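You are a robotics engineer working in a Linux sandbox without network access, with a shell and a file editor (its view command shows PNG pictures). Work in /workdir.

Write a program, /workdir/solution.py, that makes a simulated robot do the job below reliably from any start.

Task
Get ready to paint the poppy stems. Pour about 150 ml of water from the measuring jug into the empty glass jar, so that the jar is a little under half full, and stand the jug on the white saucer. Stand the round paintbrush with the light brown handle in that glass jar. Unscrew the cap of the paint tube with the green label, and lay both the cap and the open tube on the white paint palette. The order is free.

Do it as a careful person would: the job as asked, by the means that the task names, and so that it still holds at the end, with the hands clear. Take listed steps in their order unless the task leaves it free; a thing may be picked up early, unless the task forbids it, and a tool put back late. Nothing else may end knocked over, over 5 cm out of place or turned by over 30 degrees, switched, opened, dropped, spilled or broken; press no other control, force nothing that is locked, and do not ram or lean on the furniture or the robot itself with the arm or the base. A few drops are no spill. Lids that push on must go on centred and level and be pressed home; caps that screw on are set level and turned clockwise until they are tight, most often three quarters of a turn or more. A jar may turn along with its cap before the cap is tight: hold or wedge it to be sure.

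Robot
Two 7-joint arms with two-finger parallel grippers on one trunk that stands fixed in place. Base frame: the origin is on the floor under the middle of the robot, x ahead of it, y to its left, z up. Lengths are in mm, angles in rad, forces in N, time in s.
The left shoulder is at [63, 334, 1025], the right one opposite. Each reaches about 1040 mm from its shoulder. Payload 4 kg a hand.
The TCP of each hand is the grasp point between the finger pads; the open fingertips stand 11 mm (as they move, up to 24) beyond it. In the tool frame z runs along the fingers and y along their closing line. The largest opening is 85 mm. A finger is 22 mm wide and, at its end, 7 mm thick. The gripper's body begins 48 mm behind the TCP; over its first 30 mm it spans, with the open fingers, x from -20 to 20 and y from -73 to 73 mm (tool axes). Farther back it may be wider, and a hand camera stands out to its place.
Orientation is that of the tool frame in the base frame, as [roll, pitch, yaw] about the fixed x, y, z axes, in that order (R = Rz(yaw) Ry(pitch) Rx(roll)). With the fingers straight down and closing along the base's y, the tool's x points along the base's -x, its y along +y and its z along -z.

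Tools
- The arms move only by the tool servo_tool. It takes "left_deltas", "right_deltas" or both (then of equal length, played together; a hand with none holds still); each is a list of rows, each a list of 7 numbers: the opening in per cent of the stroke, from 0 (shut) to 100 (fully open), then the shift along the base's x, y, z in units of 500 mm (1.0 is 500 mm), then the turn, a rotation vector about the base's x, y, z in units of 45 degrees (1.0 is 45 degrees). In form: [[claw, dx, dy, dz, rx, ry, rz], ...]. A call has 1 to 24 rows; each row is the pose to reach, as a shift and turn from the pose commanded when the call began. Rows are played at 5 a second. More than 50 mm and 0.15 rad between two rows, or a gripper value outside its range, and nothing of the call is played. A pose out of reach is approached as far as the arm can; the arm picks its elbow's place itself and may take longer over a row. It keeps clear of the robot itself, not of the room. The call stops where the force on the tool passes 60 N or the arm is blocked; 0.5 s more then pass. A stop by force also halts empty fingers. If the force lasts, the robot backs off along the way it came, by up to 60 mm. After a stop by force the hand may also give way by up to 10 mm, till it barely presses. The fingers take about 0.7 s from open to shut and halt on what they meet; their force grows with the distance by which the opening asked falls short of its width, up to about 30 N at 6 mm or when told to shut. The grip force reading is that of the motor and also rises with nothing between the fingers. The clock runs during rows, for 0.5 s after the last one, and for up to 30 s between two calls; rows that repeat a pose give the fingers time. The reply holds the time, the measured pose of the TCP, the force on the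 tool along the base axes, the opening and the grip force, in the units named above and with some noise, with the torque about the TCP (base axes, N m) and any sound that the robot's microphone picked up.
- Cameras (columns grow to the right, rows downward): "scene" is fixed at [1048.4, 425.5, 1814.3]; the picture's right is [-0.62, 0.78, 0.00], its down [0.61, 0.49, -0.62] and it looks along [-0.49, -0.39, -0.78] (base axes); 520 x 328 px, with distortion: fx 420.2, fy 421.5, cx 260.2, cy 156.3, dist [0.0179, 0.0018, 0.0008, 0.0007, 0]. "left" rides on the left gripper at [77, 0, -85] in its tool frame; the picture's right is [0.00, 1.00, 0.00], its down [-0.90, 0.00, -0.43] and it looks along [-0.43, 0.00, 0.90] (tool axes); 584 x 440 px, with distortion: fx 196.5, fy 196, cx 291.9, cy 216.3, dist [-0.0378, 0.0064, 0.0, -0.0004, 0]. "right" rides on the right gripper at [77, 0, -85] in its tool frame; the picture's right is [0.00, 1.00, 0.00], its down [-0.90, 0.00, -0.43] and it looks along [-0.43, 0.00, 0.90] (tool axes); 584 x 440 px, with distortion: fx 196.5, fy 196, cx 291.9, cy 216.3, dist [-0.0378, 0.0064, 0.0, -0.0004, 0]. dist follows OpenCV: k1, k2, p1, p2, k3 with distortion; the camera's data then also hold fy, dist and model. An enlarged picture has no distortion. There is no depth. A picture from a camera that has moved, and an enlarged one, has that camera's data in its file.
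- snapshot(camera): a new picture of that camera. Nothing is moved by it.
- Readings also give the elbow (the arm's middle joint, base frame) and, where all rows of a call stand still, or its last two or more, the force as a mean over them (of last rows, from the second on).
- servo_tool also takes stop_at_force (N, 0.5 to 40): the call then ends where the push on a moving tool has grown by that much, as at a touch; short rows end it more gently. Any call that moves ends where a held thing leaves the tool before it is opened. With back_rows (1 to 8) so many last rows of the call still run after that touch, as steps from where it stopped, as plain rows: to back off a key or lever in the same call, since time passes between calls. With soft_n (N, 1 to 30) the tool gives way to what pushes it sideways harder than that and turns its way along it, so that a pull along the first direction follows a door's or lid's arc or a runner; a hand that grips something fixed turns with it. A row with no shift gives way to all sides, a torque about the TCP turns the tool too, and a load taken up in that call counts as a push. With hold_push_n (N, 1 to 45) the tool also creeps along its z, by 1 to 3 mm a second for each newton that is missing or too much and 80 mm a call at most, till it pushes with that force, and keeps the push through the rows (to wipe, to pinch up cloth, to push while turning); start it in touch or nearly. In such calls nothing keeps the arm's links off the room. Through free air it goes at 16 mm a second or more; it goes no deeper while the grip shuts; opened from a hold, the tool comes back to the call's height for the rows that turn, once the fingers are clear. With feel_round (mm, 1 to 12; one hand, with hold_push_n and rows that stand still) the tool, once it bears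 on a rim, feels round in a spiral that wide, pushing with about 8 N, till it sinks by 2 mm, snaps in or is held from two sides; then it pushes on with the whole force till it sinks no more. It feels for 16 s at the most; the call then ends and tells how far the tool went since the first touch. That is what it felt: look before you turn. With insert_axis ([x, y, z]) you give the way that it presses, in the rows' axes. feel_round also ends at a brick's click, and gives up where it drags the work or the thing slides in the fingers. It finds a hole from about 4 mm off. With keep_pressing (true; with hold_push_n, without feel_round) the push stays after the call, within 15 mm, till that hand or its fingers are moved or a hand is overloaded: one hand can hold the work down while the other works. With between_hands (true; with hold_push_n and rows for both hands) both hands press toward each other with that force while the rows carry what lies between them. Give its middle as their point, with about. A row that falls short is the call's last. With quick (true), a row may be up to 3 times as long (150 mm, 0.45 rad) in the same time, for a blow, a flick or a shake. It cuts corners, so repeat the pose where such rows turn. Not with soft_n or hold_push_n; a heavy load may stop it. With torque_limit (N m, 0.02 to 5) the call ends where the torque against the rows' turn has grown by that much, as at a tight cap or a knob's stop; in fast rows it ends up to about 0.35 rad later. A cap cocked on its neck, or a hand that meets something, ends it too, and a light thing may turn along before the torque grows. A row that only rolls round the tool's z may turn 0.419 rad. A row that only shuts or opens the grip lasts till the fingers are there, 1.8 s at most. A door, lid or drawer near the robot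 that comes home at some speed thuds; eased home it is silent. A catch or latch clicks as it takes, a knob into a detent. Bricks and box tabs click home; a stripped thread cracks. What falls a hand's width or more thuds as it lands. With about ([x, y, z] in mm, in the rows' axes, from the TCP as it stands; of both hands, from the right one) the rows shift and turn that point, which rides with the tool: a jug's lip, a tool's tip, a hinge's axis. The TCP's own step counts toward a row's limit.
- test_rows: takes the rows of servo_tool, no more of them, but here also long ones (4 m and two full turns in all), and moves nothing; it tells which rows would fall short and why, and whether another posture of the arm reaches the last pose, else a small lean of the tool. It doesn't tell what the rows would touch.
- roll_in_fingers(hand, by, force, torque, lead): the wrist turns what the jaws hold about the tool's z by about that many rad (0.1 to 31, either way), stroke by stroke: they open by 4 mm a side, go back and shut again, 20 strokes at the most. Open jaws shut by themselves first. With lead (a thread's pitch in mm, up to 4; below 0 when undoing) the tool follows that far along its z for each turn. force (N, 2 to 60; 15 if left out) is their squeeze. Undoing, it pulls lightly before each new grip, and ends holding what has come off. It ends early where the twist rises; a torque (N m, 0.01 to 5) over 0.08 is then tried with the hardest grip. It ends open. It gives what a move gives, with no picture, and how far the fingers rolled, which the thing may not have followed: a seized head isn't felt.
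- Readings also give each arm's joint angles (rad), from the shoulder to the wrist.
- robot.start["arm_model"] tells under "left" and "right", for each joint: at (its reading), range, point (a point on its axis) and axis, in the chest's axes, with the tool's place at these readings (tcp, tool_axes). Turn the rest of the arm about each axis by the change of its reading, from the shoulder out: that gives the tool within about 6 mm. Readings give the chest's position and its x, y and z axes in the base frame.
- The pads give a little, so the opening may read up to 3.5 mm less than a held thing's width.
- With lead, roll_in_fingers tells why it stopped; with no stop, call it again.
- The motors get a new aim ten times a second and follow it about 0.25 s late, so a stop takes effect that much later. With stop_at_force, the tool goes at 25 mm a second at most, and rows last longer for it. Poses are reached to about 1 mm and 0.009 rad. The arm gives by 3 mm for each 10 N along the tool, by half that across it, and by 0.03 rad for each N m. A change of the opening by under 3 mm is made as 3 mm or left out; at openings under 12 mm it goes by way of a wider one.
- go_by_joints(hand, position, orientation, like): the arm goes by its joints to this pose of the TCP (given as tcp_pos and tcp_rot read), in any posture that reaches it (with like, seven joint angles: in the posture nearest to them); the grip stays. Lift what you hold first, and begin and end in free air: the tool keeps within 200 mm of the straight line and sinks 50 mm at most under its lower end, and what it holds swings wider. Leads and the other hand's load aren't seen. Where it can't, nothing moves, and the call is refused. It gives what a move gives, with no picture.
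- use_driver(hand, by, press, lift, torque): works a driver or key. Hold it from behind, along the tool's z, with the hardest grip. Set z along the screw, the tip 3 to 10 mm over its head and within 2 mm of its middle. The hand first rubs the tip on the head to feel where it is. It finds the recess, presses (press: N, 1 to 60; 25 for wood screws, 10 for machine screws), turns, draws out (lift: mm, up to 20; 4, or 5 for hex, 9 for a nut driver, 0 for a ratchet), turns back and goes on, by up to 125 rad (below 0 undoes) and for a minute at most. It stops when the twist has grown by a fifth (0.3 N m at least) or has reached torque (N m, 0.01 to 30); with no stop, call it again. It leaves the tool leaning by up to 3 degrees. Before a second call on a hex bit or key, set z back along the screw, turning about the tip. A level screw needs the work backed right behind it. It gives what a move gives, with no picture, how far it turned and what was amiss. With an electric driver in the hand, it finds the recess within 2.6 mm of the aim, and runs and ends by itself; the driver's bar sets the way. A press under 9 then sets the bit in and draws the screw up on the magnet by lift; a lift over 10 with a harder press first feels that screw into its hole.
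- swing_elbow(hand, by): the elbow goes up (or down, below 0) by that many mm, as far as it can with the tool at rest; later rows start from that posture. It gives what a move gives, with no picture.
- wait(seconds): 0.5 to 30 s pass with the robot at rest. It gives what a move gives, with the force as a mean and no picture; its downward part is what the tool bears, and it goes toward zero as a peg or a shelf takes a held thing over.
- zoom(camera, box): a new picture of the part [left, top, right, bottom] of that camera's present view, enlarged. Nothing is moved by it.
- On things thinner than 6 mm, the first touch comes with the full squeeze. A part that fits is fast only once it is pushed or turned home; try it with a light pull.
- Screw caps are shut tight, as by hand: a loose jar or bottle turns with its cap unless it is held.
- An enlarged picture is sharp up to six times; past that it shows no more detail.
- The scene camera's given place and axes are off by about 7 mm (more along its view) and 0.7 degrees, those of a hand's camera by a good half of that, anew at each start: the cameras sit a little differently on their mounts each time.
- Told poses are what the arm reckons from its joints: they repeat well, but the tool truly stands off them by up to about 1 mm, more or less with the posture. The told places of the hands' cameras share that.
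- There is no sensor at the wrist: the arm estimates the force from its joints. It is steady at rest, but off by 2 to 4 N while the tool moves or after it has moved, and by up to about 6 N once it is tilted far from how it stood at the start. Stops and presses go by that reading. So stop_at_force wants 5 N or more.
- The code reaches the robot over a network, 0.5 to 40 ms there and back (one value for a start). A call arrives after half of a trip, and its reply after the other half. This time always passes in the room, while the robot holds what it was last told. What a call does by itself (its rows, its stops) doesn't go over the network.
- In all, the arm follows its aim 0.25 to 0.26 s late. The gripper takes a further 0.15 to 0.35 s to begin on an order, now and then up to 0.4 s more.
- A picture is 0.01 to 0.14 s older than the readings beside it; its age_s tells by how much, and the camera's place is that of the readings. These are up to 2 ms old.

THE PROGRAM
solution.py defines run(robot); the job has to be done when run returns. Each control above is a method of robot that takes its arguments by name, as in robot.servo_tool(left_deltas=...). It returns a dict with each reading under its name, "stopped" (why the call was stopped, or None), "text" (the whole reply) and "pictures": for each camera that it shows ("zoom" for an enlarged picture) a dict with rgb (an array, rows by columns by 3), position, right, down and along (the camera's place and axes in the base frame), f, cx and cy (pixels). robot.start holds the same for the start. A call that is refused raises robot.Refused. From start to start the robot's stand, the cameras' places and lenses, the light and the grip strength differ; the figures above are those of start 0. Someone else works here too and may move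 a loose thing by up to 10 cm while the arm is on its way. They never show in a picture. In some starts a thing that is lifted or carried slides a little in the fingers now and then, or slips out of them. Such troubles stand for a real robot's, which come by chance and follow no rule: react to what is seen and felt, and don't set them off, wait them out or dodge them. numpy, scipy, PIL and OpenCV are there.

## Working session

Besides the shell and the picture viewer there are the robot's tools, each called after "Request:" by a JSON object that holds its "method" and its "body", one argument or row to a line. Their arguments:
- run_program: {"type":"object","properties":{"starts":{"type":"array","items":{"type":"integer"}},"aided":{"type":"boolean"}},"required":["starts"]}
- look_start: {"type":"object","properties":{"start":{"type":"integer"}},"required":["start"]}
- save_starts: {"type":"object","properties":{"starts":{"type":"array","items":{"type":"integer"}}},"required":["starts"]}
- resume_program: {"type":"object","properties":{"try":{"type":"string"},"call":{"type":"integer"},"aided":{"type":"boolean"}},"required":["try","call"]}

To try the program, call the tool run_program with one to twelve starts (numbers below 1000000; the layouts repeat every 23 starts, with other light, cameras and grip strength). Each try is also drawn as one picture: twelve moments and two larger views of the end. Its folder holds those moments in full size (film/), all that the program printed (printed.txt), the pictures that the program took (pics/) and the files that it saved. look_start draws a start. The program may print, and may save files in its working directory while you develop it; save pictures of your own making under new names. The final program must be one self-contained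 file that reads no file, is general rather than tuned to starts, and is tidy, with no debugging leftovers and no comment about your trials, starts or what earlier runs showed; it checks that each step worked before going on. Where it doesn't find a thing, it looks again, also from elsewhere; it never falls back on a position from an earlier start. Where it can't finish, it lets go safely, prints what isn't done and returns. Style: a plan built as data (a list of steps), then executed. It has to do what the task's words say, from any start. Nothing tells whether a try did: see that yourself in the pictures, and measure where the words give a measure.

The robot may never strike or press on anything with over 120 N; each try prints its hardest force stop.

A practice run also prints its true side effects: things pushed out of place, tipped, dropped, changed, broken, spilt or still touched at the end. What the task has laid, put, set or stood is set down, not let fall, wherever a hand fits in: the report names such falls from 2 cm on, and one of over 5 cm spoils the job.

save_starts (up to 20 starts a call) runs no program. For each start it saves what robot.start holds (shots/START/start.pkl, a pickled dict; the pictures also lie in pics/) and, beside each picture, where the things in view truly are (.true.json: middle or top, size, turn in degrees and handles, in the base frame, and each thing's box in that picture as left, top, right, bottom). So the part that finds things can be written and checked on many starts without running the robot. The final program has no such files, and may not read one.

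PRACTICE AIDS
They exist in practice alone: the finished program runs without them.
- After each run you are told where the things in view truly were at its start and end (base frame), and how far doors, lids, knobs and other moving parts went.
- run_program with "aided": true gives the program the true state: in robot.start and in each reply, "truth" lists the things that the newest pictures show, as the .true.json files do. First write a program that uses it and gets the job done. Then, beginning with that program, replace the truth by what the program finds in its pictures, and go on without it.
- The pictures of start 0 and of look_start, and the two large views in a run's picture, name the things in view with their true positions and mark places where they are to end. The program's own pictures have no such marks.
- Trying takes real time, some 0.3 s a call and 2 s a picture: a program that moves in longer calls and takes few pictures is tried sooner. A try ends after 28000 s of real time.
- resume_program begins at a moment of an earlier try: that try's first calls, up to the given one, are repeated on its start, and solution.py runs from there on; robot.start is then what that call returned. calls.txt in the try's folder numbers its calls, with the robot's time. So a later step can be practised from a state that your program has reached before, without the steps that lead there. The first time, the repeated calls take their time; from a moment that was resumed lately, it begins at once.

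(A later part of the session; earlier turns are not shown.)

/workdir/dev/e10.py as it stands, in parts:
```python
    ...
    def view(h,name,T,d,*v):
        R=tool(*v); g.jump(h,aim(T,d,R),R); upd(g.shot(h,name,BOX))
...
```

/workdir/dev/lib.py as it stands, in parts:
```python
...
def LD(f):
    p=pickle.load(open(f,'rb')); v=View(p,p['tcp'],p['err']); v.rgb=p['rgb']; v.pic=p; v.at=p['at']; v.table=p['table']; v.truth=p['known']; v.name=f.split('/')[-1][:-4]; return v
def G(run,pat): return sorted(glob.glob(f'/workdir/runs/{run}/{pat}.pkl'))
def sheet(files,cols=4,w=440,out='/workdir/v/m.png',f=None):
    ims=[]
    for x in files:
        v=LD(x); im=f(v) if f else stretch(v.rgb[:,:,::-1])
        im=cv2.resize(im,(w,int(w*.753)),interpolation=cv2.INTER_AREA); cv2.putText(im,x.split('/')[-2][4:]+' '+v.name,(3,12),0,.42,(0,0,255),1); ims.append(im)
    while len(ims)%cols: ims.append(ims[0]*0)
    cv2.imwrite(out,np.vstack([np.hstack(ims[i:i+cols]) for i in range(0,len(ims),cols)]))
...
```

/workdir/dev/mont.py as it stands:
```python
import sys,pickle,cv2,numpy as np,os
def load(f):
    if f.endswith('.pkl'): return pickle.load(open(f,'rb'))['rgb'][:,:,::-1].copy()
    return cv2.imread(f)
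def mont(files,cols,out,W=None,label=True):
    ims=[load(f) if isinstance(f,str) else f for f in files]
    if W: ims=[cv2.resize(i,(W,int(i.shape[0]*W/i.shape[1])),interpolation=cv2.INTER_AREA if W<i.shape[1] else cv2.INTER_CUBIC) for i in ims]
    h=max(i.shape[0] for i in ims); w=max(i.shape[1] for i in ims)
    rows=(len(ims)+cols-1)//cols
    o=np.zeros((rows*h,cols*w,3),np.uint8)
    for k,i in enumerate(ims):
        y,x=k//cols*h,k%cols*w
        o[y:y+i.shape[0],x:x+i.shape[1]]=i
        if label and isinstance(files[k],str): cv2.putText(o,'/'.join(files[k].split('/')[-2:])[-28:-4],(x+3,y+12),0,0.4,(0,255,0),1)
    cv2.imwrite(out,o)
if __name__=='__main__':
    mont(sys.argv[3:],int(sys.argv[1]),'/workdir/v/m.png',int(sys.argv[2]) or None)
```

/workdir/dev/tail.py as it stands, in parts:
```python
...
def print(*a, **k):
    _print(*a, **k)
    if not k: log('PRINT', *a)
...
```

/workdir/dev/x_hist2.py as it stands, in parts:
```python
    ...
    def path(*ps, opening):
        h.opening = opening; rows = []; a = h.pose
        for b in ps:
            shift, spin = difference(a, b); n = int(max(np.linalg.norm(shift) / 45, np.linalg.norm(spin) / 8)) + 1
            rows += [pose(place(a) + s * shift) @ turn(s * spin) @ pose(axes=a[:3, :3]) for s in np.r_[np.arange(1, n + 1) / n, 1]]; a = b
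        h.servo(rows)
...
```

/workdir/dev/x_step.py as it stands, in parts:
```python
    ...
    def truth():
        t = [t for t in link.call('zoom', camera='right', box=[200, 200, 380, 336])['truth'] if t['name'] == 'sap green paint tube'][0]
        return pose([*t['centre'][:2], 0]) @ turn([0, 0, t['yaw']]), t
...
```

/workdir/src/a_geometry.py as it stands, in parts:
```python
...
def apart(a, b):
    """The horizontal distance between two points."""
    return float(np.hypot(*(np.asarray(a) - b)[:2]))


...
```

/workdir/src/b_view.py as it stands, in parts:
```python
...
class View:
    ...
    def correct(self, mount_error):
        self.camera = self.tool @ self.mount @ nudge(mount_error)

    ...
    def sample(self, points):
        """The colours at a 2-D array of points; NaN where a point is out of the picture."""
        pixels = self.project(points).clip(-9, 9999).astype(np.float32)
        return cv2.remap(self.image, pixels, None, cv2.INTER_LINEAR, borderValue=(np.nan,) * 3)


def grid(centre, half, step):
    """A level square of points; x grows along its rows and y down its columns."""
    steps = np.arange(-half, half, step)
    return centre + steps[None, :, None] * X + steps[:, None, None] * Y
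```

```bash
cd /workdir && cat src/g_*.py src/j_*.py; cat dev/scen.py; cat dev/mk.sh; cat dev/lib.py
```

```text
# ---------------------------------------------------------------- the steps: looking round

def look_round(studio):
    views = studio.first_views
    if views:
        studio.offset = 20 * heading(azimuth(studio.offset) + 135)
    for hand in (studio.left, studio.right):
        views[hand], middle = studio.survey(hand)
        hand.mount_error, table = calibrate(views[hand], middle)
    studio.table = table
    for thing in (studio.jug, studio.jar, studio.saucer, studio.tube, studio.brush, studio.palette):
        hand = studio.left if thing is studio.palette else studio.right
        for score, guess in locate(views[hand], thing.shape, table)[:1]:
            if score > thing.shape.least / 2:
                thing.at = guess


def find_saucer(studio):
    studio.find(studio.saucer, studio.right)


def find_palette(studio):
    studio.rest(studio.right)
    studio.find(studio.palette, studio.left)


# ---------------------------------------------------------------- the steps: water

WANTED = 150
FILL_DOUBT = 40       # by how much the jug's fill may be misjudged
POUR_TOWARD, WATCH_TOWARD = 100, (-35, -55)
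CARRY_HEIGHT = 36
# One finger goes inside the jug's wall, the other outside its handle.
JUG_GRASP, JUG_GAP = hand_down((-77.5, 0, 112), -90), 49


def take_jug(studio):
    hand, jug = studio.right, studio.jug
    if hand.has(jug):
        return
    put_back(studio, hand)
    studio.rest(studio.left)
    studio.find(studio.jar, hand)
    view = studio.find(jug, hand)
    jug.at = JUG_TOP.best(view, jug.at @ turn(np.arange(0, 360, 1.5)[:, None] * Z), 2)
    if studio.in_jug is None:
        studio.in_jug = jug_volume(jug_level(view, jug.at))
    level = level_in_jug(studio.in_jug)
    jug.shape = jug_shape(level)
    jug.at = fit([(view, jug.shape)], jug.at, jug.shape.spread(1.5))
    grasp = studio.reach_for(jug, hand, JUG_GRASP, 66, 110, jug_from_handle(level))
    if hand.move(grasp, speed=25, touch=10):
        raise Failed("a finger met the jug's rim")
    hand.grip(0)
    if abs(hand.gap - JUG_GAP) > 3:
        raise Failed(f"the fingers closed to {hand.gap} mm, not on the jug's wall and handle")
    studio.lift(hand, jug, CARRY_HEIGHT)
    follow_jug(hand)


def follow_jug(hand):
    """See how the jug hangs in the fingers; if it hangs low and could be set down, it has to be taken anew."""
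    view = hand.look(carry(hand.held, JUG_HEIGHT * Z), 400)
    hand.follow([(view, jug_from(hand.seen_from(hand.held)))], (1.5, 1, 4, 1.5, 1.5, 1), slides=(0, 10, 20, 30))
    if inverse(hand.hold)[2, 3] > JUG_GRASP[2, 3] + 14 and hand.held[2, 2] > 0.95:
        hand.secure = False
        raise Failed("the jug has slid down in the fingers")


def carry_jug(studio, goal):
    """Move the upright jug to the goal pose; it goes over the jar only if it can't pass it."""
    hand = studio.right
    start = hand.held
    shift, spin = difference(start, goal)
    shares = np.linspace(0, 1, int(max(np.linalg.norm(shift) / 14, np.linalg.norm(spin) / 4)) + 3)
    way = [pose(place(start) + s * shift) @ turn(s * spin) @ pose(axes=start[:3, :3])
           for s in shares ** 2 * (3 - 2 * shares)]
    room = min(apart(carry(jug, point), place(studio.jar.at)) - radius
               for jug in way for point, radius in ((0 * X, 54), (-90 * X, 15)))
    rise = (JAR_HEIGHT + 15 - CARRY_HEIGHT) * Z * (room < JAR_RADIUS + 5)
    if rise.any():
        hand.shift(rise, speed=60)
    hand.servo([pose(rise) @ jug @ inverse(hand.hold) for jug in way])
    hand.move(goal @ inverse(hand.hold), speed=60)
    hand.check_load()


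def pouring(studio, tilt):
    """The jug's pose at this tilt: its lip comes over the jar's mouth and sinks as it tilts."""
    ahead = np.interp(tilt, [0, 30, 48], [-52, -30, -8])
    over = np.interp(tilt, [0, 30, 48, 60], [JUG_HEIGHT + CARRY_HEIGHT - JAR_HEIGHT, 47, 26, 18])
    return (pose(place(studio.jar.at)) @ turn(POUR_TOWARD * Z) @ pose((ahead, 0, JAR_HEIGHT + over))
            @ turn(tilt * Y) @ pose((-JUG_SPOUT, 0, -JUG_HEIGHT)))


def tilt_jug(studio, end, speed):
    hand = studio.right
    start = np.degrees(np.arccos(min(1, hand.held[2, 2])))
    tilts = np.linspace(start, end, int(abs(end - start) / speed / ROW_TIME) + 2)[1:]
    hand.servo([pouring(studio, tilt) @ inverse(hand.hold) for tilt in tilts])


def watch_jar(studio, height=50, distance=260, toward=WATCH_TOWARD[0]):
    """Put the left camera where it sees the jar from the side; tell whether the jar is still there."""
    hand = studio.left
    studio.travel(hand, hand.facing(place(studio.jar.at) + height * Z, distance, toward, 52, toward))
    return sees_jar(studio, hand)


def sees_jar(studio, hand):
    return studio.still_there(studio.jar, hand, jar_from(hand.seen_from(studio.jar.at)), within=9)


def bring_jug_to_jar(studio):
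    if not watch_jar(studio):
        studio.find(studio.jar, studio.left)
    carry_jug(studio, pouring(studio, 0))
    if not watch_jar(studio):
        raise Failed("the jar is not seen in front of the jug")
    follow_jug(studio.right)


def read_jar(studio):
    """Note how much water the jar holds; only a little may pass unseen."""
    for toward in WATCH_TOWARD:
        if not watch_jar(studio, toward=toward):
            raise Failed("the jar is no longer under the jug's lip")
        level = jar_level(studio.left.picture(JAR, studio.jar.at), studio.jar.at)
        if level is not None:
            studio.in_jar = jar_volume(level)
        if level is not None or studio.in_jar < 50:
            return
    raise Failed("no water is seen in the jar")


def pour(studio):
    """Pour in small portions, and read the level in the jar after each."""
    total = studio.in_jug + studio.in_jar
    kept = studio.in_jug + FILL_DOUBT     # what the jug should hold after a portion
    try:
        tilt_jug(studio, tilt_to_retain(kept + 110), 10)
        for _ in range(10):
            read_jar(studio)
            if studio.in_jar > WANTED - 7:
                return
            follow_jug(studio.right)
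            kept -= min(0.8 * (WANTED - studio.in_jar) + 2, 50)
            tilt = tilt_to_retain(kept)
            tilt_jug(studio, tilt, 3)
            studio.link.call("wait", seconds=2.5)
            tilt_jug(studio, tilt - 4, 4)
            studio.link.call("wait", seconds=1.5)
            studio.in_jar = max(studio.in_jar, total - kept - FILL_DOUBT)
        raise Failed(f"the jar holds only {studio.in_jar:.0f} ml")
    finally:
        studio.in_jug = total - studio.in_jar
        studio.jug.shape = jug_shape(level_in_jug(studio.in_jug))
        tilt_jug(studio, 0, 10)


def stand_jug(studio):
    hand, saucer = studio.right, studio.saucer
    studio.rest(studio.left)
    follow_jug(hand)
    for toward in (-45, -25, -5):
        over = pose(place(saucer.at) + CARRY_HEIGHT * Z) @ turn(toward * Z)
        if hand.postures(over @ inverse(hand.hold)):
            break
    carry_jug(studio, over)
    if not studio.still_there(saucer, hand, saucer_from(hand.seen_from(saucer.at)), share=1, within=8):
        put_back(studio, hand)
        studio.find(saucer, hand)
        raise Failed("the saucer was not under the jug")
    studio.set_down(hand, CARRY_HEIGHT - SAUCER_FLOOR, studio.table + SAUCER_FLOOR, 66)


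def check_jug(studio):
    studio.check_let_go(studio.jug)
    studio.find(studio.jug, studio.right)
    if apart(place(studio.jug.at), place(studio.saucer.at)) > 15:
        raise Failed("the jug does not stand in the middle of the saucer")


# ---------------------------------------------------------------- the plan

ATTEMPTS = 6


@dataclass(frozen=True)
class Job:
    """Steps toward one goal. If one fails they begin again; what is still held isn't taken anew."""
    goal: str
    steps: tuple
    check: tuple = ()     # looks that show the goal to hold; they are repeated at the end
    needs: tuple = ()     # the goals that have to be reached first


LOOKED, OPENED = "the table is looked over", "the green tube is open"
SAUCER_FOUND, PALETTE_FOUND = "the saucer is found", "the palette is found"
PLAN = [
    Job(LOOKED, (look_round,)),
    Job(SAUCER_FOUND, (find_saucer,), needs=(LOOKED,)),
    Job("150 ml of water are in the jar", (take_jug, bring_jug_to_jar, pour), needs=(LOOKED,)),
    Job("the jug stands on the saucer", (take_jug, stand_jug), (check_jug,), (SAUCER_FOUND,)),
    Job(PALETTE_FOUND, (find_palette,), needs=(LOOKED,)),
    Job(OPENED, (take_tube, unscrew_cap), needs=(PALETTE_FOUND,)),
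    Job("the cap is on the palette", (take_cap, lay_cap), (check_cap,), (OPENED,)),
    Job("the open tube is on the palette", (take_tube, lay_tube), (check_tube,), (OPENED,)),
    Job("the brush stands in the jar", (take_brush, stand_brush), (check_brush,), (LOOKED,)),
]
CLOSING = Job("the hands are clear", (clear_hands,))


def attempt(steps, studio):
    """Run the steps, and tell whether all of them worked. No trouble ends the program while it holds a thing."""
    try:
        for step in steps:
            step(studio)
        return True
    except Exception as trouble:
        print(f"{step.__name__}: {trouble}")
    try:
        studio.recover()
    except Failed as trouble:
        print(f"recover: {trouble}")
    return False


def carry_out(job, studio):
    """Try the job till it works; a thing that fell and can't be taken up again may already lie well."""
    for failures in range(ATTEMPTS):
        if attempt(job.steps + job.check, studio) or (failures and job.check and attempt(job.check, studio)):
            return True
    return False


def run(robot):
    studio, missed = Studio(robot), []
    for job in PLAN:
        if set(job.needs) & set(missed) or not carry_out(job, studio):
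            missed.append(job.goal)
    for job in PLAN[:-1]:
        if job.goal not in missed and not attempt(job.check, studio) and not carry_out(job, studio):
            missed.append(job.goal)
    if not carry_out(CLOSING, studio):
        missed.append(CLOSING.goal)
    print("Not done: " + "; ".join(missed) if missed else "All done.")
# usage: scen.py start:scenario,scenario ...   (appends fault injection to solution.py)
import sys,pickle,subprocess
subprocess.run(['bash','/workdir/dev/mk.sh'])
M={}
for a in sys.argv[1:]:
    s,sc=a.split(':'); st=pickle.load(open(f'/workdir/shots/{s}/start.pkl','rb')); M[tuple(st['right_tcp_pos'])]=sc.split(',')
open('/workdir/solution.py','a').write('\nSCEN=%r\n'%M+open('/workdir/dev/x_scen.py').read())
cd /workdir; cat src/*.py > solution.py; [ "$1" = final ] || cat dev/tail.py >> solution.py; python3 -m py_compile solution.py; wc -l solution.py
import glob,pickle,sys,time,json
sys.path.insert(0,'/workdir/dev')
from mont import mont
for f in sorted(glob.glob('/workdir/src/*.py')): exec(compile(open(f).read(),f,'exec'))
np.set_printoptions(precision=2,suppress=True,linewidth=200)
def LV(f,err=np.zeros(6)):
    p=pickle.load(open(f,'rb')); t=p['tcp']; v=View(p,pose(*t) if isinstance(t,tuple) else t,np.array(err)); v.rgb=p['rgb']; v.truth={t['name']:t for t in (p.get('truth') or [])[::-1]}; v.pic=p; return v
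def stretch(im,lo=.5,hi=99.5):
    a,b=np.percentile(im[im.sum(-1)>0],[lo,hi]); return np.clip((im-a)/(b-a)*255,0,255).astype(np.uint8)
def rect(v,T,ur,vr,s,g=None):
    us=np.arange(ur[0],ur[1],1/s); vs=np.arange(vr[1],vr[0],-1/s)
    P=place(T)+us[None,:,None]*T[:3,0]+vs[:,None,None]*T[:3,1]
    im=stretch(cv2.remap(v.rgb[:,:,::-1],v.project(P).astype(np.float32),None,cv2.INTER_CUBIC))
    if g:
        ov=im.copy()
        for u in range(int(np.ceil(ur[0]/g))*g,int(ur[1]),g):
            x=int(round((u-ur[0])*s)); cv2.line(ov,(x,0),(x,9999),(255,255,0),1)
            for i in(im,ov): cv2.putText(i,str(u),(x+2,10),0,0.35,(0,0,255),1)
        for u in range(int(np.ceil(vr[0]/g))*g,int(vr[1]),g):
            y=int(round((vr[1]-u)*s)); cv2.line(ov,(0,y),(9999,y),(255,255,0),1)
            for i in(im,ov): cv2.putText(i,str(u),(2,y-2),0,0.35,(0,0,255),1)
        im=cv2.addWeighted(im,0.75,ov,0.25,0)
    return im
def draw(v,P,scale=1,col=(0,255,0),im=None):
    if im is None: im=cv2.resize(stretch(v.rgb[:,:,::-1]),None,fx=scale,fy=scale,interpolation=cv2.INTER_CUBIC)
    for u,w in v.project(np.reshape(P,(-1,3))):
        u,w=int(round((u+.5)*scale-.5)),int(round((w+.5)*scale-.5))
        if 0<=u<im.shape[1] and 0<=w<im.shape[0]: im[w:w+2,u:u+2]=col
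    return im
def LD(f):
    p=pickle.load(open(f,'rb')); v=View(p,p['tcp'],p['err']); v.rgb=p['rgb']; v.pic=p; v.at=p['at']; v.table=p['table']; v.truth=p['known']; v.name=f.split('/')[-1][:-4]; return v
def G(run,pat): return sorted(glob.glob(f'/workdir/runs/{run}/{pat}.pkl'))
def sheet(files,cols=4,w=440,out='/workdir/v/m.png',f=None):
    ims=[]
    for x in files:
        v=LD(x); im=f(v) if f else stretch(v.rgb[:,:,::-1])
        im=cv2.resize(im,(w,int(w*.753)),interpolation=cv2.INTER_AREA); cv2.putText(im,x.split('/')[-2][4:]+' '+v.name,(3,12),0,.42,(0,0,255),1); ims.append(im)
    while len(ims)%cols: ims.append(ims[0]*0)
    cv2.imwrite(out,np.vstack([np.hstack(ims[i:i+cols]) for i in range(0,len(ims),cols)]))
def LP(run,n,err=np.zeros(6)):
    from PIL import Image
    f=f'/workdir/runs/{run}/pics/{n:03d}_zoom' if isinstance(n,int) else n[:-4]
    p=json.load(open(f+'.json')); p['rgb']=np.array(Image.open(f+'.png').convert('RGB'))
    cam=pose(p['position'],np.column_stack([p[k] for k in ('right','down','along')]))
    v=View(p,cam,np.array(err)); v.rgb=p['rgb']; v.pic=p; v.name=f.split('/')[-1]; return v
def zooms(run): return [int(f.split('/')[-1][:3]) for f in sorted(glob.glob(f'/workdir/runs/{run}/pics/*_zoom.png'))]
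def regain(v,g,err=None):
    p=dict(v.pic); rgb=p['rgb'].astype(np.float32)*g
    if g<1: rgb+=np.random.default_rng(0).normal(0,1.5,rgb.shape)
    p['rgb']=rgb.clip(0,255).astype(np.uint8)
    w=View(p,v.tool,np.zeros(6)); w.camera=v.camera; w.rgb=p['rgb']; w.pic=p
    for k in ('at','table','truth','name'):
        if hasattr(v,k): setattr(w,k,getattr(v,k))
    return w
```

```bash
cd /workdir && ls runs/089_start7 | head -80; cat runs/089_start7/printed.txt | tail -50; cat dev/x_scen.py; cat dev/tail.py
```

```text
001_look_round_l.pkl
002_look_round_l.pkl
003_look_round_l.pkl
004_look_round_l.pkl
005_look_round_r.pkl
006_look_round_r.pkl
007_look_round_r.pkl
008_look_round_r.pkl
009_look_round_r.pkl
010_find_palette_l.pkl
011_take_tube_r.pkl
012_take_tube_r.pkl
013_unscrew_cap_r.pkl
014_unscrew_cap_l.pkl
015_lay_cap_l.pkl
016_lay_cap_l.pkl
017_take_cap_l.pkl
018_take_cap_l.pkl
019_take_cap_l.pkl
020_take_cap_l.pkl
021_take_cap_l.pkl
022_take_cap_l.pkl
023_take_cap_l.pkl
024_take_cap_l.pkl
025_take_cap_l.pkl
026_check_cap_l.pkl
027_check_cap_l.pkl
028_take_cap_l.pkl
029_take_cap_l.pkl
030_take_cap_l.pkl
031_take_cap_l.pkl
032_take_cap_l.pkl
033_take_cap_l.pkl
034_take_cap_l.pkl
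035_take_cap_l.pkl
036_take_cap_l.pkl
037_check_cap_l.pkl
038_check_cap_l.pkl
039_take_cap_l.pkl
040_take_cap_l.pkl
041_take_cap_l.pkl
042_take_cap_l.pkl
043_take_cap_l.pkl
044_take_cap_l.pkl
045_take_cap_l.pkl
046_take_cap_l.pkl
047_check_cap_l.pkl
048_check_cap_l.pkl
049_check_cap_l.pkl
050_check_cap_l.pkl
051_check_cap_l.pkl
052_check_cap_l.pkl
053_check_cap_l.pkl
054_check_cap_l.pkl
055_check_cap_l.pkl
056_check_cap_l.pkl
057_check_cap_l.pkl
calls.txt
film
film.png
log.txt
pics
printed.txt
solution.py
lay_cap: the cap did not stay in the fingers
take_cap: the cap was not found
check_cap: the cap does not lie on the palette
take_cap: the cap was not found
check_cap: the cap does not lie on the palette
take_cap: a finger came down on something beside the cap
All done.
S = []
def due(n):
    if n in S: S.remove(n); log('INJECT', n); return True
rng = np.random.default_rng(1)
def fake(t, d=None): t.at = pose(np.array(d, float) if d is not None else rng.uniform(50, 95) * heading(rng.uniform(0, 360))) @ t.at
def drop(h):
    o = h.opening; h.grip(h.gap + 25); h.link.call('wait', seconds=1); h.grip(o)
_rf = Studio.reach_for
def rf(self, thing, hand, *a, **k):
    if due('mv_' + thing.name.split()[-1]): fake(thing)
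    return _rf(self, thing, hand, *a, **k)
Studio.reach_for = rf
_lp = lay_on_palette
def lay_on_palette(st, hand, target, o):
    if due('mv_pal_' + hand.side):
        d = np.array([30., -60, 0]); fake(st.palette, d); target = pose(d) @ target
    return _lp(st, hand, target, o)
def pre(f):
    def g(st):
        n = f.__name__
        if n == 'bring_jug_to_jar':
            if due('mv_jar1'): fake(st.jar)
            if due('drop_jug1'): drop(st.right)
        if n == 'pour' and due('mv_jar2'): fake(st.jar, (25, -10, 0))
        if n == 'stand_jug':
            if due('mv_saucer'): fake(st.saucer, (-50, 55, 0))
            if due('drop_jug2'): drop(st.right)
            if due('loose_jug'): st.right.secure = False; raise Failed('fake slide')
        if n == 'unscrew_cap' and due('drop_tube1'):
            st.travel(st.right, hand_down((540, -60, st.table + 190), 90, 45, 90)); drop(st.right)
        if n == 'lay_tube' and due('drop_tube2'): drop(st.right)
        if n == 'lay_cap' and due('drop_cap'): drop(st.left)
        if n == 'stand_brush':
            if due('drop_brush'): st.right.shift(100 * Z); drop(st.right)
            if due('mv_jar3'): fake(st.jar)
        return f(st)
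    g.__name__ = f.__name__
    return g
PLAN = [Job(j.goal, tuple(map(pre, j.steps)), j.check, j.needs) for j in PLAN]
_jl2 = jar_level
def jar_level(view, jar):
    r = _jl2(view, jar)
    if 'blind_all' in S or 'blind_first' in S and azimuth(place(view.camera) - place(jar)) > 135: return None
    return r
def chk(f):
    def g(st):
        f(st)
        if f.__name__ == 'check_jug' and due('retake'): raise Failed('fake: off the middle')
    g.__name__ = f.__name__
    return g
PLAN = [Job(j.goal, j.steps, tuple(map(chk, j.check)), j.needs) for j in PLAN]
_pinch = Hand.pinch
def pinch(self, w, lo, hi):
    if due('weak'):
        try: return _pinch(self, w + 0.3, 1.3, 2.4)
        except Failed: pass
    return _pinch(self, w, lo, hi)
Hand.pinch = pinch
_c3 = Link.call
def c3(self, name, **k):
    if name == 'roll_in_fingers' and due('along'):
        st = DEV['st']; st.left.grip(0); o = st.right.opening; st.right.grip(34); 
        return self.readings
    return _c3(self, name, **k)
Link.call = c3
_cj = carry_jug
def carry_jug(st, goal):
    for d in (5, 18, 35, 60, 100):
        if st.saucer.at is not None and apart(place(goal), place(st.saucer.at)) < 1 and due(f'drop_saucer{d}'):
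            _cj(st, pose(d * unit((place(st.right.held) - place(goal)) * [1, 1, 0])) @ goal); drop(st.right); st.right.check_load()
    return _cj(st, goal)
GAIN = {}
_c4 = Link.call
def c4(self, name, **k):
    o = _c4(self, name, **k)
    if name == 'zoom' and ('bright' in S or 'dark' in S):
        p = o['pictures']['zoom']; side = k['camera']
        want = 95 if 'dark' in S else 285 if side == 'left' else 262
        g = GAIN.setdefault(side, want / np.percentile(p['rgb'].mean(2), 75))
        p['rgb'] = (p['rgb'] * g + (g < 1) * rng.normal(0, 1.5, p['rgb'].shape)).clip(0, 255).astype(np.uint8)
        DEV['pic']['rgb'] = p['rgb']
    return o
Link.call = c4
_sd = Studio.set_down
def sd(self, hand, *a):
    if hand.load is self.cap and due('drop_cap_pal'):
        hand.shift(np.r_[(place(self.palette.at) - place(hand.pose))[:2] * [0.75, 0.3], 15]); drop(hand)
    if hand.load is self.cap and due('drop_cap_mid'):
        hand.shift(np.array([0, -90, 25])); drop(hand)
    if hand.load is self.cap and due('put_cap_out'):
        hand.shift(40 * Z); hand.move(pose(np.r_[carry(self.palette.at, (137, 58, 0))[:2], self.table + 60], hand.pose[:3, :3]) @ turn(-84 * Z + 90 * Z)); hand.shift(-40 * Z, speed=15, touch=7); hand.grip(20); hand.shift(60 * Z); hand.grip(0)
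    if hand.load is self.tube and self.tube.shape is OPEN_TUBE and due('drop_tube_pal'):
        hand.shift(20 * Z); drop(hand)
    return _sd(self, hand, *a)
Studio.set_down = sd
_sj = sees_jar
def sees_jar(st, hand):
    r = _sj(st, hand)
    if st.right.load is st.brush and st.right.held[2, 3] < st.table + JAR_HEIGHT + 90 and due('drop_brush_jar'):
        st.right.shift(-50 * Z); drop(st.right); st.right.check_load()
    return r
_run = run
def run(robot):
    global PLAN
    S[:] = SCEN[tuple(robot.start['right_tcp_pos'])]
    if 'nojug' in S: PLAN = PLAN[:1] + PLAN[4:]
    if 'tubeonly' in S: PLAN = PLAN[:1] + PLAN[4:7] + [Job('x', ())]
    if 'jugonly' in S: PLAN = PLAN[:4] + [Job('x', ())]
    _run(robot)

# ---- dev hooks
import pickle, time
LOG = open('log.txt', 'w')
def log(*a):
    print(*[np.round(x, 2).tolist() if isinstance(x, (np.ndarray, float, np.floating)) else x for x in a], file=LOG, flush=True)
_print = print
def print(*a, **k):
    _print(*a, **k)
    if not k: log('PRINT', *a)
DEV = dict(step='', n=0, known={}, st=None, thing=None)
NAMES = {'measuring jug': ('jug', 180, 15.5), 'glass jar': ('jar', 0, 0), 'saucer': ('saucer', 0, 0), 'sap green paint tube': ('tube', 90, 0), 'round paintbrush': ('brush', -90, 0), 'paint palette': ('palette', 0, 0)}
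NAMES['tube cap'] = ('cap', 0, 0)
THINGS = 'jug jar saucer tube cap brush palette'.split()
_call = Link.call
def call(self, name, **k):
    try: o = _call(self, name, **k)
    except Failed as e: log('REFUSED', name, str(e)[:150]); raise
    st = DEV['st']
    for t in o.get('truth') or []:
        n = t['name']
        if n == 'tube cap' and t['centre'][0] > 700 and abs(t['centre'][1] - 110) < 110: continue
        if n not in NAMES and 'cap' not in n and 'slat' not in n and 'brush' not in n:
            old = DEV.setdefault('others', {}).get(n); DEV['others'][n] = t
            if old and np.linalg.norm(np.subtract(t['centre'], old['centre'])) > 12: log('MOVED other', self.readings['t'], n, old['centre'], t['centre'])
        if n in NAMES:
            old = DEV['known'].get(n); held = [h for h in (st.left, st.right) if h.load is getattr(st, NAMES[n][0])]
            if held:
                p = held[0].pose; loc = carry(inverse(p), t['centre'])
                if np.linalg.norm(loc - DEV.get('in' + n, 999)) > 2.5: log('  inhand', self.readings['t'], n[-5:], loc.round(), 'z', t['centre'][2], t['yaw'], t['tilt'], 'gap', held[0].gap, held[0].squeeze); DEV['in' + n] = loc
            elif old and (n != 'tube cap' or st.cap.at is not None) and np.linalg.norm(np.subtract(t['centre'], old['centre'])) > 3: log('MOVED', self.readings['t'], n, old['centre'], old['yaw'], '->', t['centre'], t['yaw'], t['tilt'], 'tcp', place(st.left.pose).round(), place(st.right.pose).round())
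            DEV['known'][n] = t
    if name == 'zoom': DEV['pic'] = dict(o['pictures']['zoom'], truth=o.get('truth'))
    if name == 'roll_in_fingers': log('  roll', o['text'][-90:].replace('\n', '|'), 'gaps', st.left.gap, st.right.gap, st.right.squeeze)
    elif o.get('stopped'): log('  stop', o['t'], o['stopped'][8:60], place(st.left.pose if 'left_deltas' in k else st.right.pose))
    for t in o.get('truth') or []:
        if 'blob' in t['name'] or 'drop' in t['name']: log('BLOB', t['name'], t['centre'])
    for key in o:
        if 'sound' in key and o[key]: log('  SOUND', o.get('t'), o[key])
    if name == 'go_by_joints': log('jump', k['hand'], o['t'], np.array(k['position']).round(), np.array(o[k['hand'] + '_joint angles']), np.array(o[k['hand'] + '_elbow']).round())
    return o
Link.call = call
_look = Hand.look
def look(self, *a, **k):
    v = _look(self, *a, **k); DEV['n'] += 1; st = DEV['st']
    v.name = f"{DEV['n']:03d}_{DEV['step']}_{self.side[0]}"
    pickle.dump(dict(DEV['pic'], tcp=self.pose, err=self.mount_error, table=st.table, at={n: getattr(st, n).at for n in THINGS}, hands={h.side: (h.pose, h.hold, h.gap) for h in (st.left, st.right)}, known=DEV['known']), open(v.name + '.pkl', 'wb'))
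    return v
Hand.look = look
_grip = Hand.grip
def grip(self, w):
    _grip(self, w)
    if self.squeeze > 1: log('  grip', self.side, float(w), self.gap, self.squeeze)
Hand.grip = grip
for _n in ('find', 'still_there'):
    def _mk(f):
        def g(self, thing, *a, **k):
            DEV['thing'] = thing; return f(self, thing, *a, **k)
        return g
    setattr(Studio, _n, _mk(getattr(Studio, _n)))
_seen = seen
def seen(shape, view, guess, *a, **k):
    ok = _seen(shape, view, guess, *a, **k); found = ok if ok is not None else _seen(shape, view, guess, -9); e = ''
    for n, (s, dy, off) in NAMES.items():
        if getattr(DEV['st'], s) is DEV['thing'] and n in DEV['known']:
            t = DEV['known'][n]; d = inverse(pose([*t['centre'][:2], 750]) @ turn([0, 0, t['yaw'] + dy]) @ pose([off, 0, 0])) @ found
            e = f"err {place(d).round(1)} {yaw(d) * (shape.turn_step < 360):.1f}"
    log('  see', view.name, DEV['thing'].name, ok is not None, shape.score(view, found), 'shift', round(apart(place(found), place(guess)), 1), e); return ok
_init = Studio.__init__
def init(self, robot):
    DEV['st'] = self; _init(self, robot)
Studio.__init__ = init
def wrap(f):
    def g(st):
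        DEV['step'] = f.__name__; log(f.__name__, st.link.readings['t'], 'cpu', round(time.process_time()))
        try: return f(st)
        except Failed as e: raise
    g.__name__ = f.__name__
    return g
PLAN = [Job(j.goal, tuple(map(wrap, j.steps)), tuple(map(wrap, j.check)), j.needs) for j in PLAN]
_jl = jar_level
def jar_level(view, *a):
    r = _jl(view, *a); log('  level', view.name, r, jar_volume(r or 0)); return r

_servo = Hand.servo
def servo(self, *a, **k):
    r = _servo(self, *a, **k)
    if 'dips' in k: log('  pinch', k['dips'][0], self.gap, self.squeeze)
    return r
Hand.servo = servo

_follow = Hand.follow
def follow(self, s, *a, **k):
    old = self.held; e = ''
    try: _follow(self, s, *a, **k)
    finally:
        found = self.held if self.load else old
        for n, (a, dy, off) in NAMES.items():
            if getattr(DEV['st'], a) is self.load and n in DEV['known']:
                mid = dict(jug=(-15.5, 0, 72.3), tube=(0, 0, 7.3), brush=(0, 0, 3.5)).get(a, (0, 0, 5))
                e = f"err {(carry(found, mid) - DEV['known'][n]['centre']).round(1)} was {(carry(old, mid) - DEV['known'][n]['centre']).round(1)} tilt {np.degrees(np.arccos(min(1, found[2, 2]))):.1f}/{DEV['known'][n]['tilt']}"
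        log('  follow', s[0][0].name, np.array([sh.score(v, found) for v, sh in s]), np.array([sh.score(v, old) for v, sh in s]), 'tcp', place(inverse(self.hold)).round(), e)
Hand.follow = follow
_score = Shape.score
def score(self, view, at):
    r = _score(self, view, at)
    if DEV['step'] == 'check_brush' and self is BRUSH: log('  brush', r, place(at))
    return r
Shape.score = score
```

```bash
cd /workdir && sed -n 1,200p runs/089_start7/log.txt | grep -v jump | tail -70; python3 - <<'E'
import sys; sys.path.insert(0,'dev')
from lib import *
sheet(G('089_start7','0[1-5]*')[7:40][::2][:16],cols=4,w=380)
E
```

```text
  follow 013_unscrew_cap_r [0.59, 0.08] [0.59, 0.08] tcp [9.0, -0.0, 27.0] err [-0.  -0.2  2.4] was [-0.  -0.2  2.4] tilt 32.1/55
  roll ]|fingers rolled: -11.345|strokes: 4|stopped: it has come off its thread and is still held gaps 12.4 19.6 4.2
  inhand 217.9 e cap [0.0, 0.0, 16.0] z 989.0 -57.0 55 gap 12.4 28.2
take_cap 220.2 cpu 34
lay_cap 220.2 cpu 34
  see 015_lay_cap_l palette True 0.54 shift 0.3 err [3.4 1.1 0.8] -0.6
  see 016_lay_cap_l palette True 0.29 shift 1.5 err [2.  1.8 0.8] -1.0
INJECT put_cap_out
  stop 242.9 in row 13 (left hand): the force on the tool changed [538.9, 181.5, 781.9]
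MOVED 244.7 paint palette [467.0, 316.0, 765.0] -84.0 -> [466.0, 319.0, 765.0] -84.0 0 tcp [539.0, 182.0, 783.0] [520.0, 2.0, 942.0]
  inhand 244.7 e cap [-0.0, 1.0, 28.0] z 755.0 84.0 0 gap 20.4 0.0
  inhand 246.0 e cap [-0.0, 1.0, 87.0] z 755.0 84.0 0 gap 20.4 0.1
  grip left 0.0 0.0 22.4
PRINT lay_cap: the cap did not stay in the fingers
take_cap 249.5 cpu 35
  see 021_take_cap_l palette False 0.18 shift 5.2 err [43.7 69.4  3.9] 0.0
  see 021_take_cap_l palette False 0.36 shift 14.5 err [52.1 60.9 -1.1] 30.5
  see 022_take_cap_l palette False 0.49 shift 14.8 err [ 56.6 131.1   4.9] 0.0
  see 022_take_cap_l palette False 0.3 shift 14.3 err [ 57.1 131.    5.5] 36.2
  see 023_take_cap_l palette False 0.5 shift 7.5 err [ -6.9 141.    8.9] 0.0
  see 023_take_cap_l palette False 0.38 shift 6.9 err [ -6.3 141.2  13. ] 3.2
  see 024_take_cap_l palette False 0.5 shift 7.4 err [ 96.8 139.6  -0.5] 0.0
  see 024_take_cap_l palette False 0.36 shift 9.2 err [ 93.4 136.2   8.3] 129.7
  see 025_take_cap_l palette False 0.49 shift 8.4 err [-37.9 141.9  22.3] 0.0
  see 025_take_cap_l palette False 0.29 shift 10.5 err [-40.  142.1   8.4] 152.4
PRINT take_cap: the cap was not found
check_cap 307.1 cpu 37
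  see 026_check_cap_l cap True 0.81 shift 0.3 err [ 0.5 -0.1 -5.7] -0.0
  see 027_check_cap_l palette True 0.54 shift 3.5 err [3.  1.9 0.8] -0.1
PRINT check_cap: the cap does not lie on the palette
take_cap 314.1 cpu 38
  see 032_take_cap_l palette False 0.21 shift 5.3 err [43.9 69.2  6.3] 0.0
  see 032_take_cap_l palette False 0.38 shift 14.3 err [52.  61.1  4.9] 33.4
  see 033_take_cap_l palette False 0.48 shift 14.0 err [ 57.4 131.3   8.8] 0.0
  see 033_take_cap_l palette False 0.26 shift 13.9 err [ 57.4 131.4   6.7] 67.1
  see 034_take_cap_l palette False 0.5 shift 7.5 err [ -6.9 141.4   3.6] 0.0
  see 034_take_cap_l palette False 0.36 shift 7.4 err [ -6.6 141.8   6.9] 8.5
  see 035_take_cap_l palette False 0.5 shift 8.7 err [ 94.5 141.1  10.8] 0.0
  see 035_take_cap_l palette False 0.37 shift 7.3 err [ 96.1 141.7  11.3] 58.3
  see 036_take_cap_l palette False 0.48 shift 8.4 err [-37.8 141.4  20.7] 0.0
  see 036_take_cap_l palette False 0.22 shift 9.1 err [-38.3 142.1   8.7] 106.0
PRINT take_cap: the cap was not found
check_cap 364.6 cpu 40
  see 037_check_cap_l cap True 0.81 shift 0.3 err [ 0.4 -0.1 -3.8] -0.0
  see 038_check_cap_l palette True 0.54 shift 0.5 err [3.4 1.6 0.8] -0.1
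PRINT check_cap: the cap does not lie on the palette
take_cap 372.3 cpu 41
  see 043_take_cap_l palette False 0.23 shift 5.6 err [44.1 69.7 17.9] 0.0
  see 043_take_cap_l palette False 0.33 shift 14.1 err [51.8 61.3  2.6] 29.4
  see 044_take_cap_l palette False 0.46 shift 13.7 err [ 57.5 131.8   6. ] 0.0
  see 044_take_cap_l palette False 0.26 shift 13.9 err [ 57.5 131.3  11.4] 31.2
  see 045_take_cap_l palette False 0.5 shift 7.1 err [ -6.6 140.5   9.4] 0.0
  see 045_take_cap_l palette False 0.39 shift 6.7 err [ -6.1 140.9  12.8] 3.5
  see 046_take_cap_l palette True 0.56 shift 7.4 err [ 96.9 139.7   0.4] 0.0
  stop 426.6 in row 2 (left hand): the force on the tool changed  [615.6, 237.3, 819.5]
PRINT take_cap: a finger came down on something beside the cap
check_cap 427.9 cpu 43
  see 047_check_cap_l cap True 0.53 shift 0.1 err [ 63.8 -69.8  -0.3] -0.0
  see 048_check_cap_l palette True 0.53 shift 0.9 err [3.5 0.7 0.8] -0.0
check_cap 439.2 cpu 43
  see 049_check_cap_l cap False 0.5 shift 0.0 err [ 63.9 -69.8  -0.8] -0.0
  see 054_check_cap_l cap False 0.21 shift 4.9 err [101.4  10.4  13.4] -0.0
  see 054_check_cap_l cap False 0.18 shift 17.4 err [121.8  19.1   9.5] -143.6
  see 055_check_cap_l cap False 0.47 shift 14.2 err [100.7 -52.8   1.4] -0.0
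  see 055_check_cap_l cap False 0.25 shift 14.3 err [101.9 -54.5   7.4] -131.7
  see 056_check_cap_l cap True 0.52 shift 6.7 err [ 64.2 -69.8  -0.9] -0.0
  see 057_check_cap_l palette True 0.54 shift 0.8 err [3.1 1.3 0.8] -0.1
  stop 498.2 in row 19 (right hand): the force on the tool change [460.2, -183.1, 777.6]
  inhand 499.2  tube [-16.0, 0.0, 15.0] z 759.0 1.0 87 gap 19.6 4.0
PRINT All done.
```

View /workdir/v/m.png

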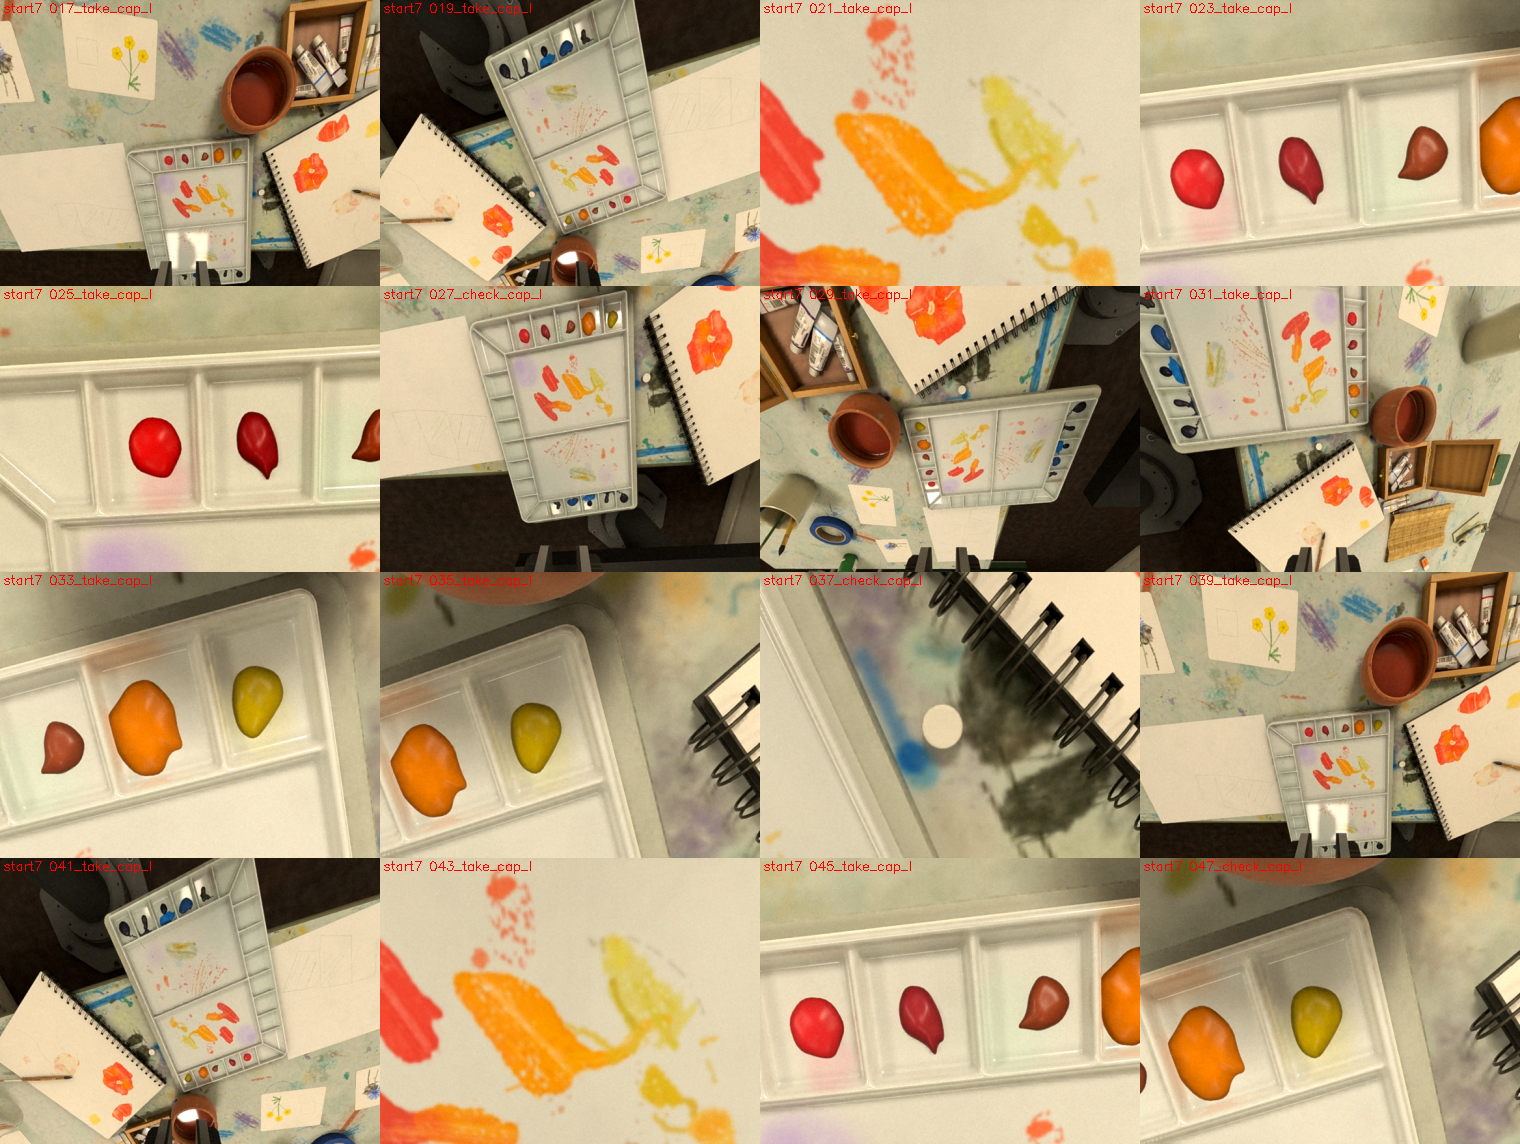

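```bash
cd /workdir && cat > dev/g1.py <<'E'
import sys; sys.path.insert(0,'dev')
from lib import *
import os,re
def nc(before, after, middle, cap=9, mask=False, thr=5):
    points = np.vstack([grid(middle + z * Z, 350, 2) for z in (6, 14, 22)])
    then, now = (np.array([view.sample(points) for view in views]) for views in (before, after))
    ch=np.minimum(np.linalg.norm(now - then, axis=3),cap) * np.exp(now[..., 0])
    if mask:
        ch=ch*np.array([np.linalg.norm((n-np.median(v.image,(0,1)))[...,1:],axis=-1)<0.35 for n,v in zip(now,after)])
    change = np.median(np.nan_to_num(ch), 0)
    spots = cv2.GaussianBlur(change, (0, 0), 2) - cv2.GaussianBlur(change, (0, 0), 5)
    found = []
    while spots.max() > thr and len(found) < 12:
        found.append((points[np.unravel_index(spots.argmax(), spots.shape)],spots.max()))
        spots[np.linalg.norm((points - found[-1][0])[..., :2], axis=2) < 30] = 0
    return found
for d in sorted(glob.glob('runs/0[6-9]*')):
    run=d[5:]
    fs=G(run,'*_take_cap_l')
    if len(fs)<4: continue
    b=[LD(f) for f in G(run,'*look_round_l')[-4:]]
    # first block of survey pictures
    a=[LD(f) for f in fs[:4]]
    if a[0].focal>400: continue
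    for v in b: v.correct(a[0].pic['err'])
    t=a[-1].truth.get('tube cap')
    if not t: continue
    mid=np.r_[63+492,334-68,a[0].table]
    out=[]
    for kw in (dict(),dict(cap=0.3,mask=True,thr=2),dict(cap=0.2,mask=True,thr=2),dict(cap=0.45,mask=True,thr=2)):
        f=nc(b,a,mid,**kw); r=[i for i,(p,s) in enumerate(f) if apart(p,np.array(t['centre']))<14]
        out.append((r[0],round(float(f[r[0]][1]),1),round(float(f[1 if r[0]==0 else 0][1]),1) if len(f)>1 else 0) if r else None)
    print(run,t['centre'],t['tilt'],out,flush=True)
E
python3 dev/g1.py
```

```text
087_start11 [483.0, 387.0, 768.0] 90 [(0, 12.3, 0), (0, 11.4, 4.2), (0, 10.1, 3.8), (0, 12.6, 4.6)]
087_start12 [489.0, 281.0, 766.0] 180 [(0, 19.3, 6.8), (0, 12.4, 6.4), (0, 6.8, 6.4), (0, 16.2, 6.8)]
087_start8 [530.0, 402.0, 766.0] 0 [(6, 13.2, 17.6), (1, 10.1, 11.0), (1, 9.4, 10.9), (2, 10.4, 10.9)]
088_start0 [610.0, 146.0, 772.0] 90 [(0, 107.3, 7.9), (0, 22.5, 8.2), (0, 14.9, 8.2), (0, 33.8, 8.2)]
088_start11 [490.0, 425.0, 767.0] 93 [(0, 12.9, 0), (0, 12.6, 4.4), (0, 11.1, 4.4), (0, 12.9, 4.4)]
088_start12 [530.0, 222.0, 767.0] 90 [(0, 15.3, 6.0), (0, 11.3, 6.1), (0, 6.4, 6.1), (0, 15.0, 6.1)]
088_start4 [514.0, 182.0, 756.0] 90 [(0, 14.6, 0), (0, 9.3, 4.7), (0, 6.8, 4.2), (0, 13.2, 4.9)]
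089_start11 [567.0, 165.0, 772.0] 90 [(0, 95.9, 5.9), (0, 25.9, 5.8), (0, 16.8, 4.3), (0, 39.5, 6.1)]
089_start12 [575.0, 251.0, 766.0] 180 [(0, 21.7, 0), (0, 14.7, 4.8), (0, 9.4, 4.8), (0, 19.2, 4.8)]
089_start13 [478.0, 392.0, 766.0] 0 [(2, 12.4, 25.4), (0, 11.7, 4.0), (0, 9.4, 4.0), (0, 12.7, 4.0)]
089_start4 [532.0, 165.0, 756.0] 90 [(0, 59.5, 6.8), (0, 20.8, 5.9), (0, 12.9, 4.7), (0, 32.4, 6.9)]
089_start7 [539.0, 181.0, 755.0] 0 [(6, 27.4, 49.2), (0, 22.7, 14.9), (0, 15.2, 10.5), (0, 27.8, 20.7)]
089_start9 [522.0, 130.0, 773.0] 90 [(0, 16.1, 0), (0, 12.3, 4.9), (0, 7.1, 4.2), (0, 15.7, 5.4)]
```

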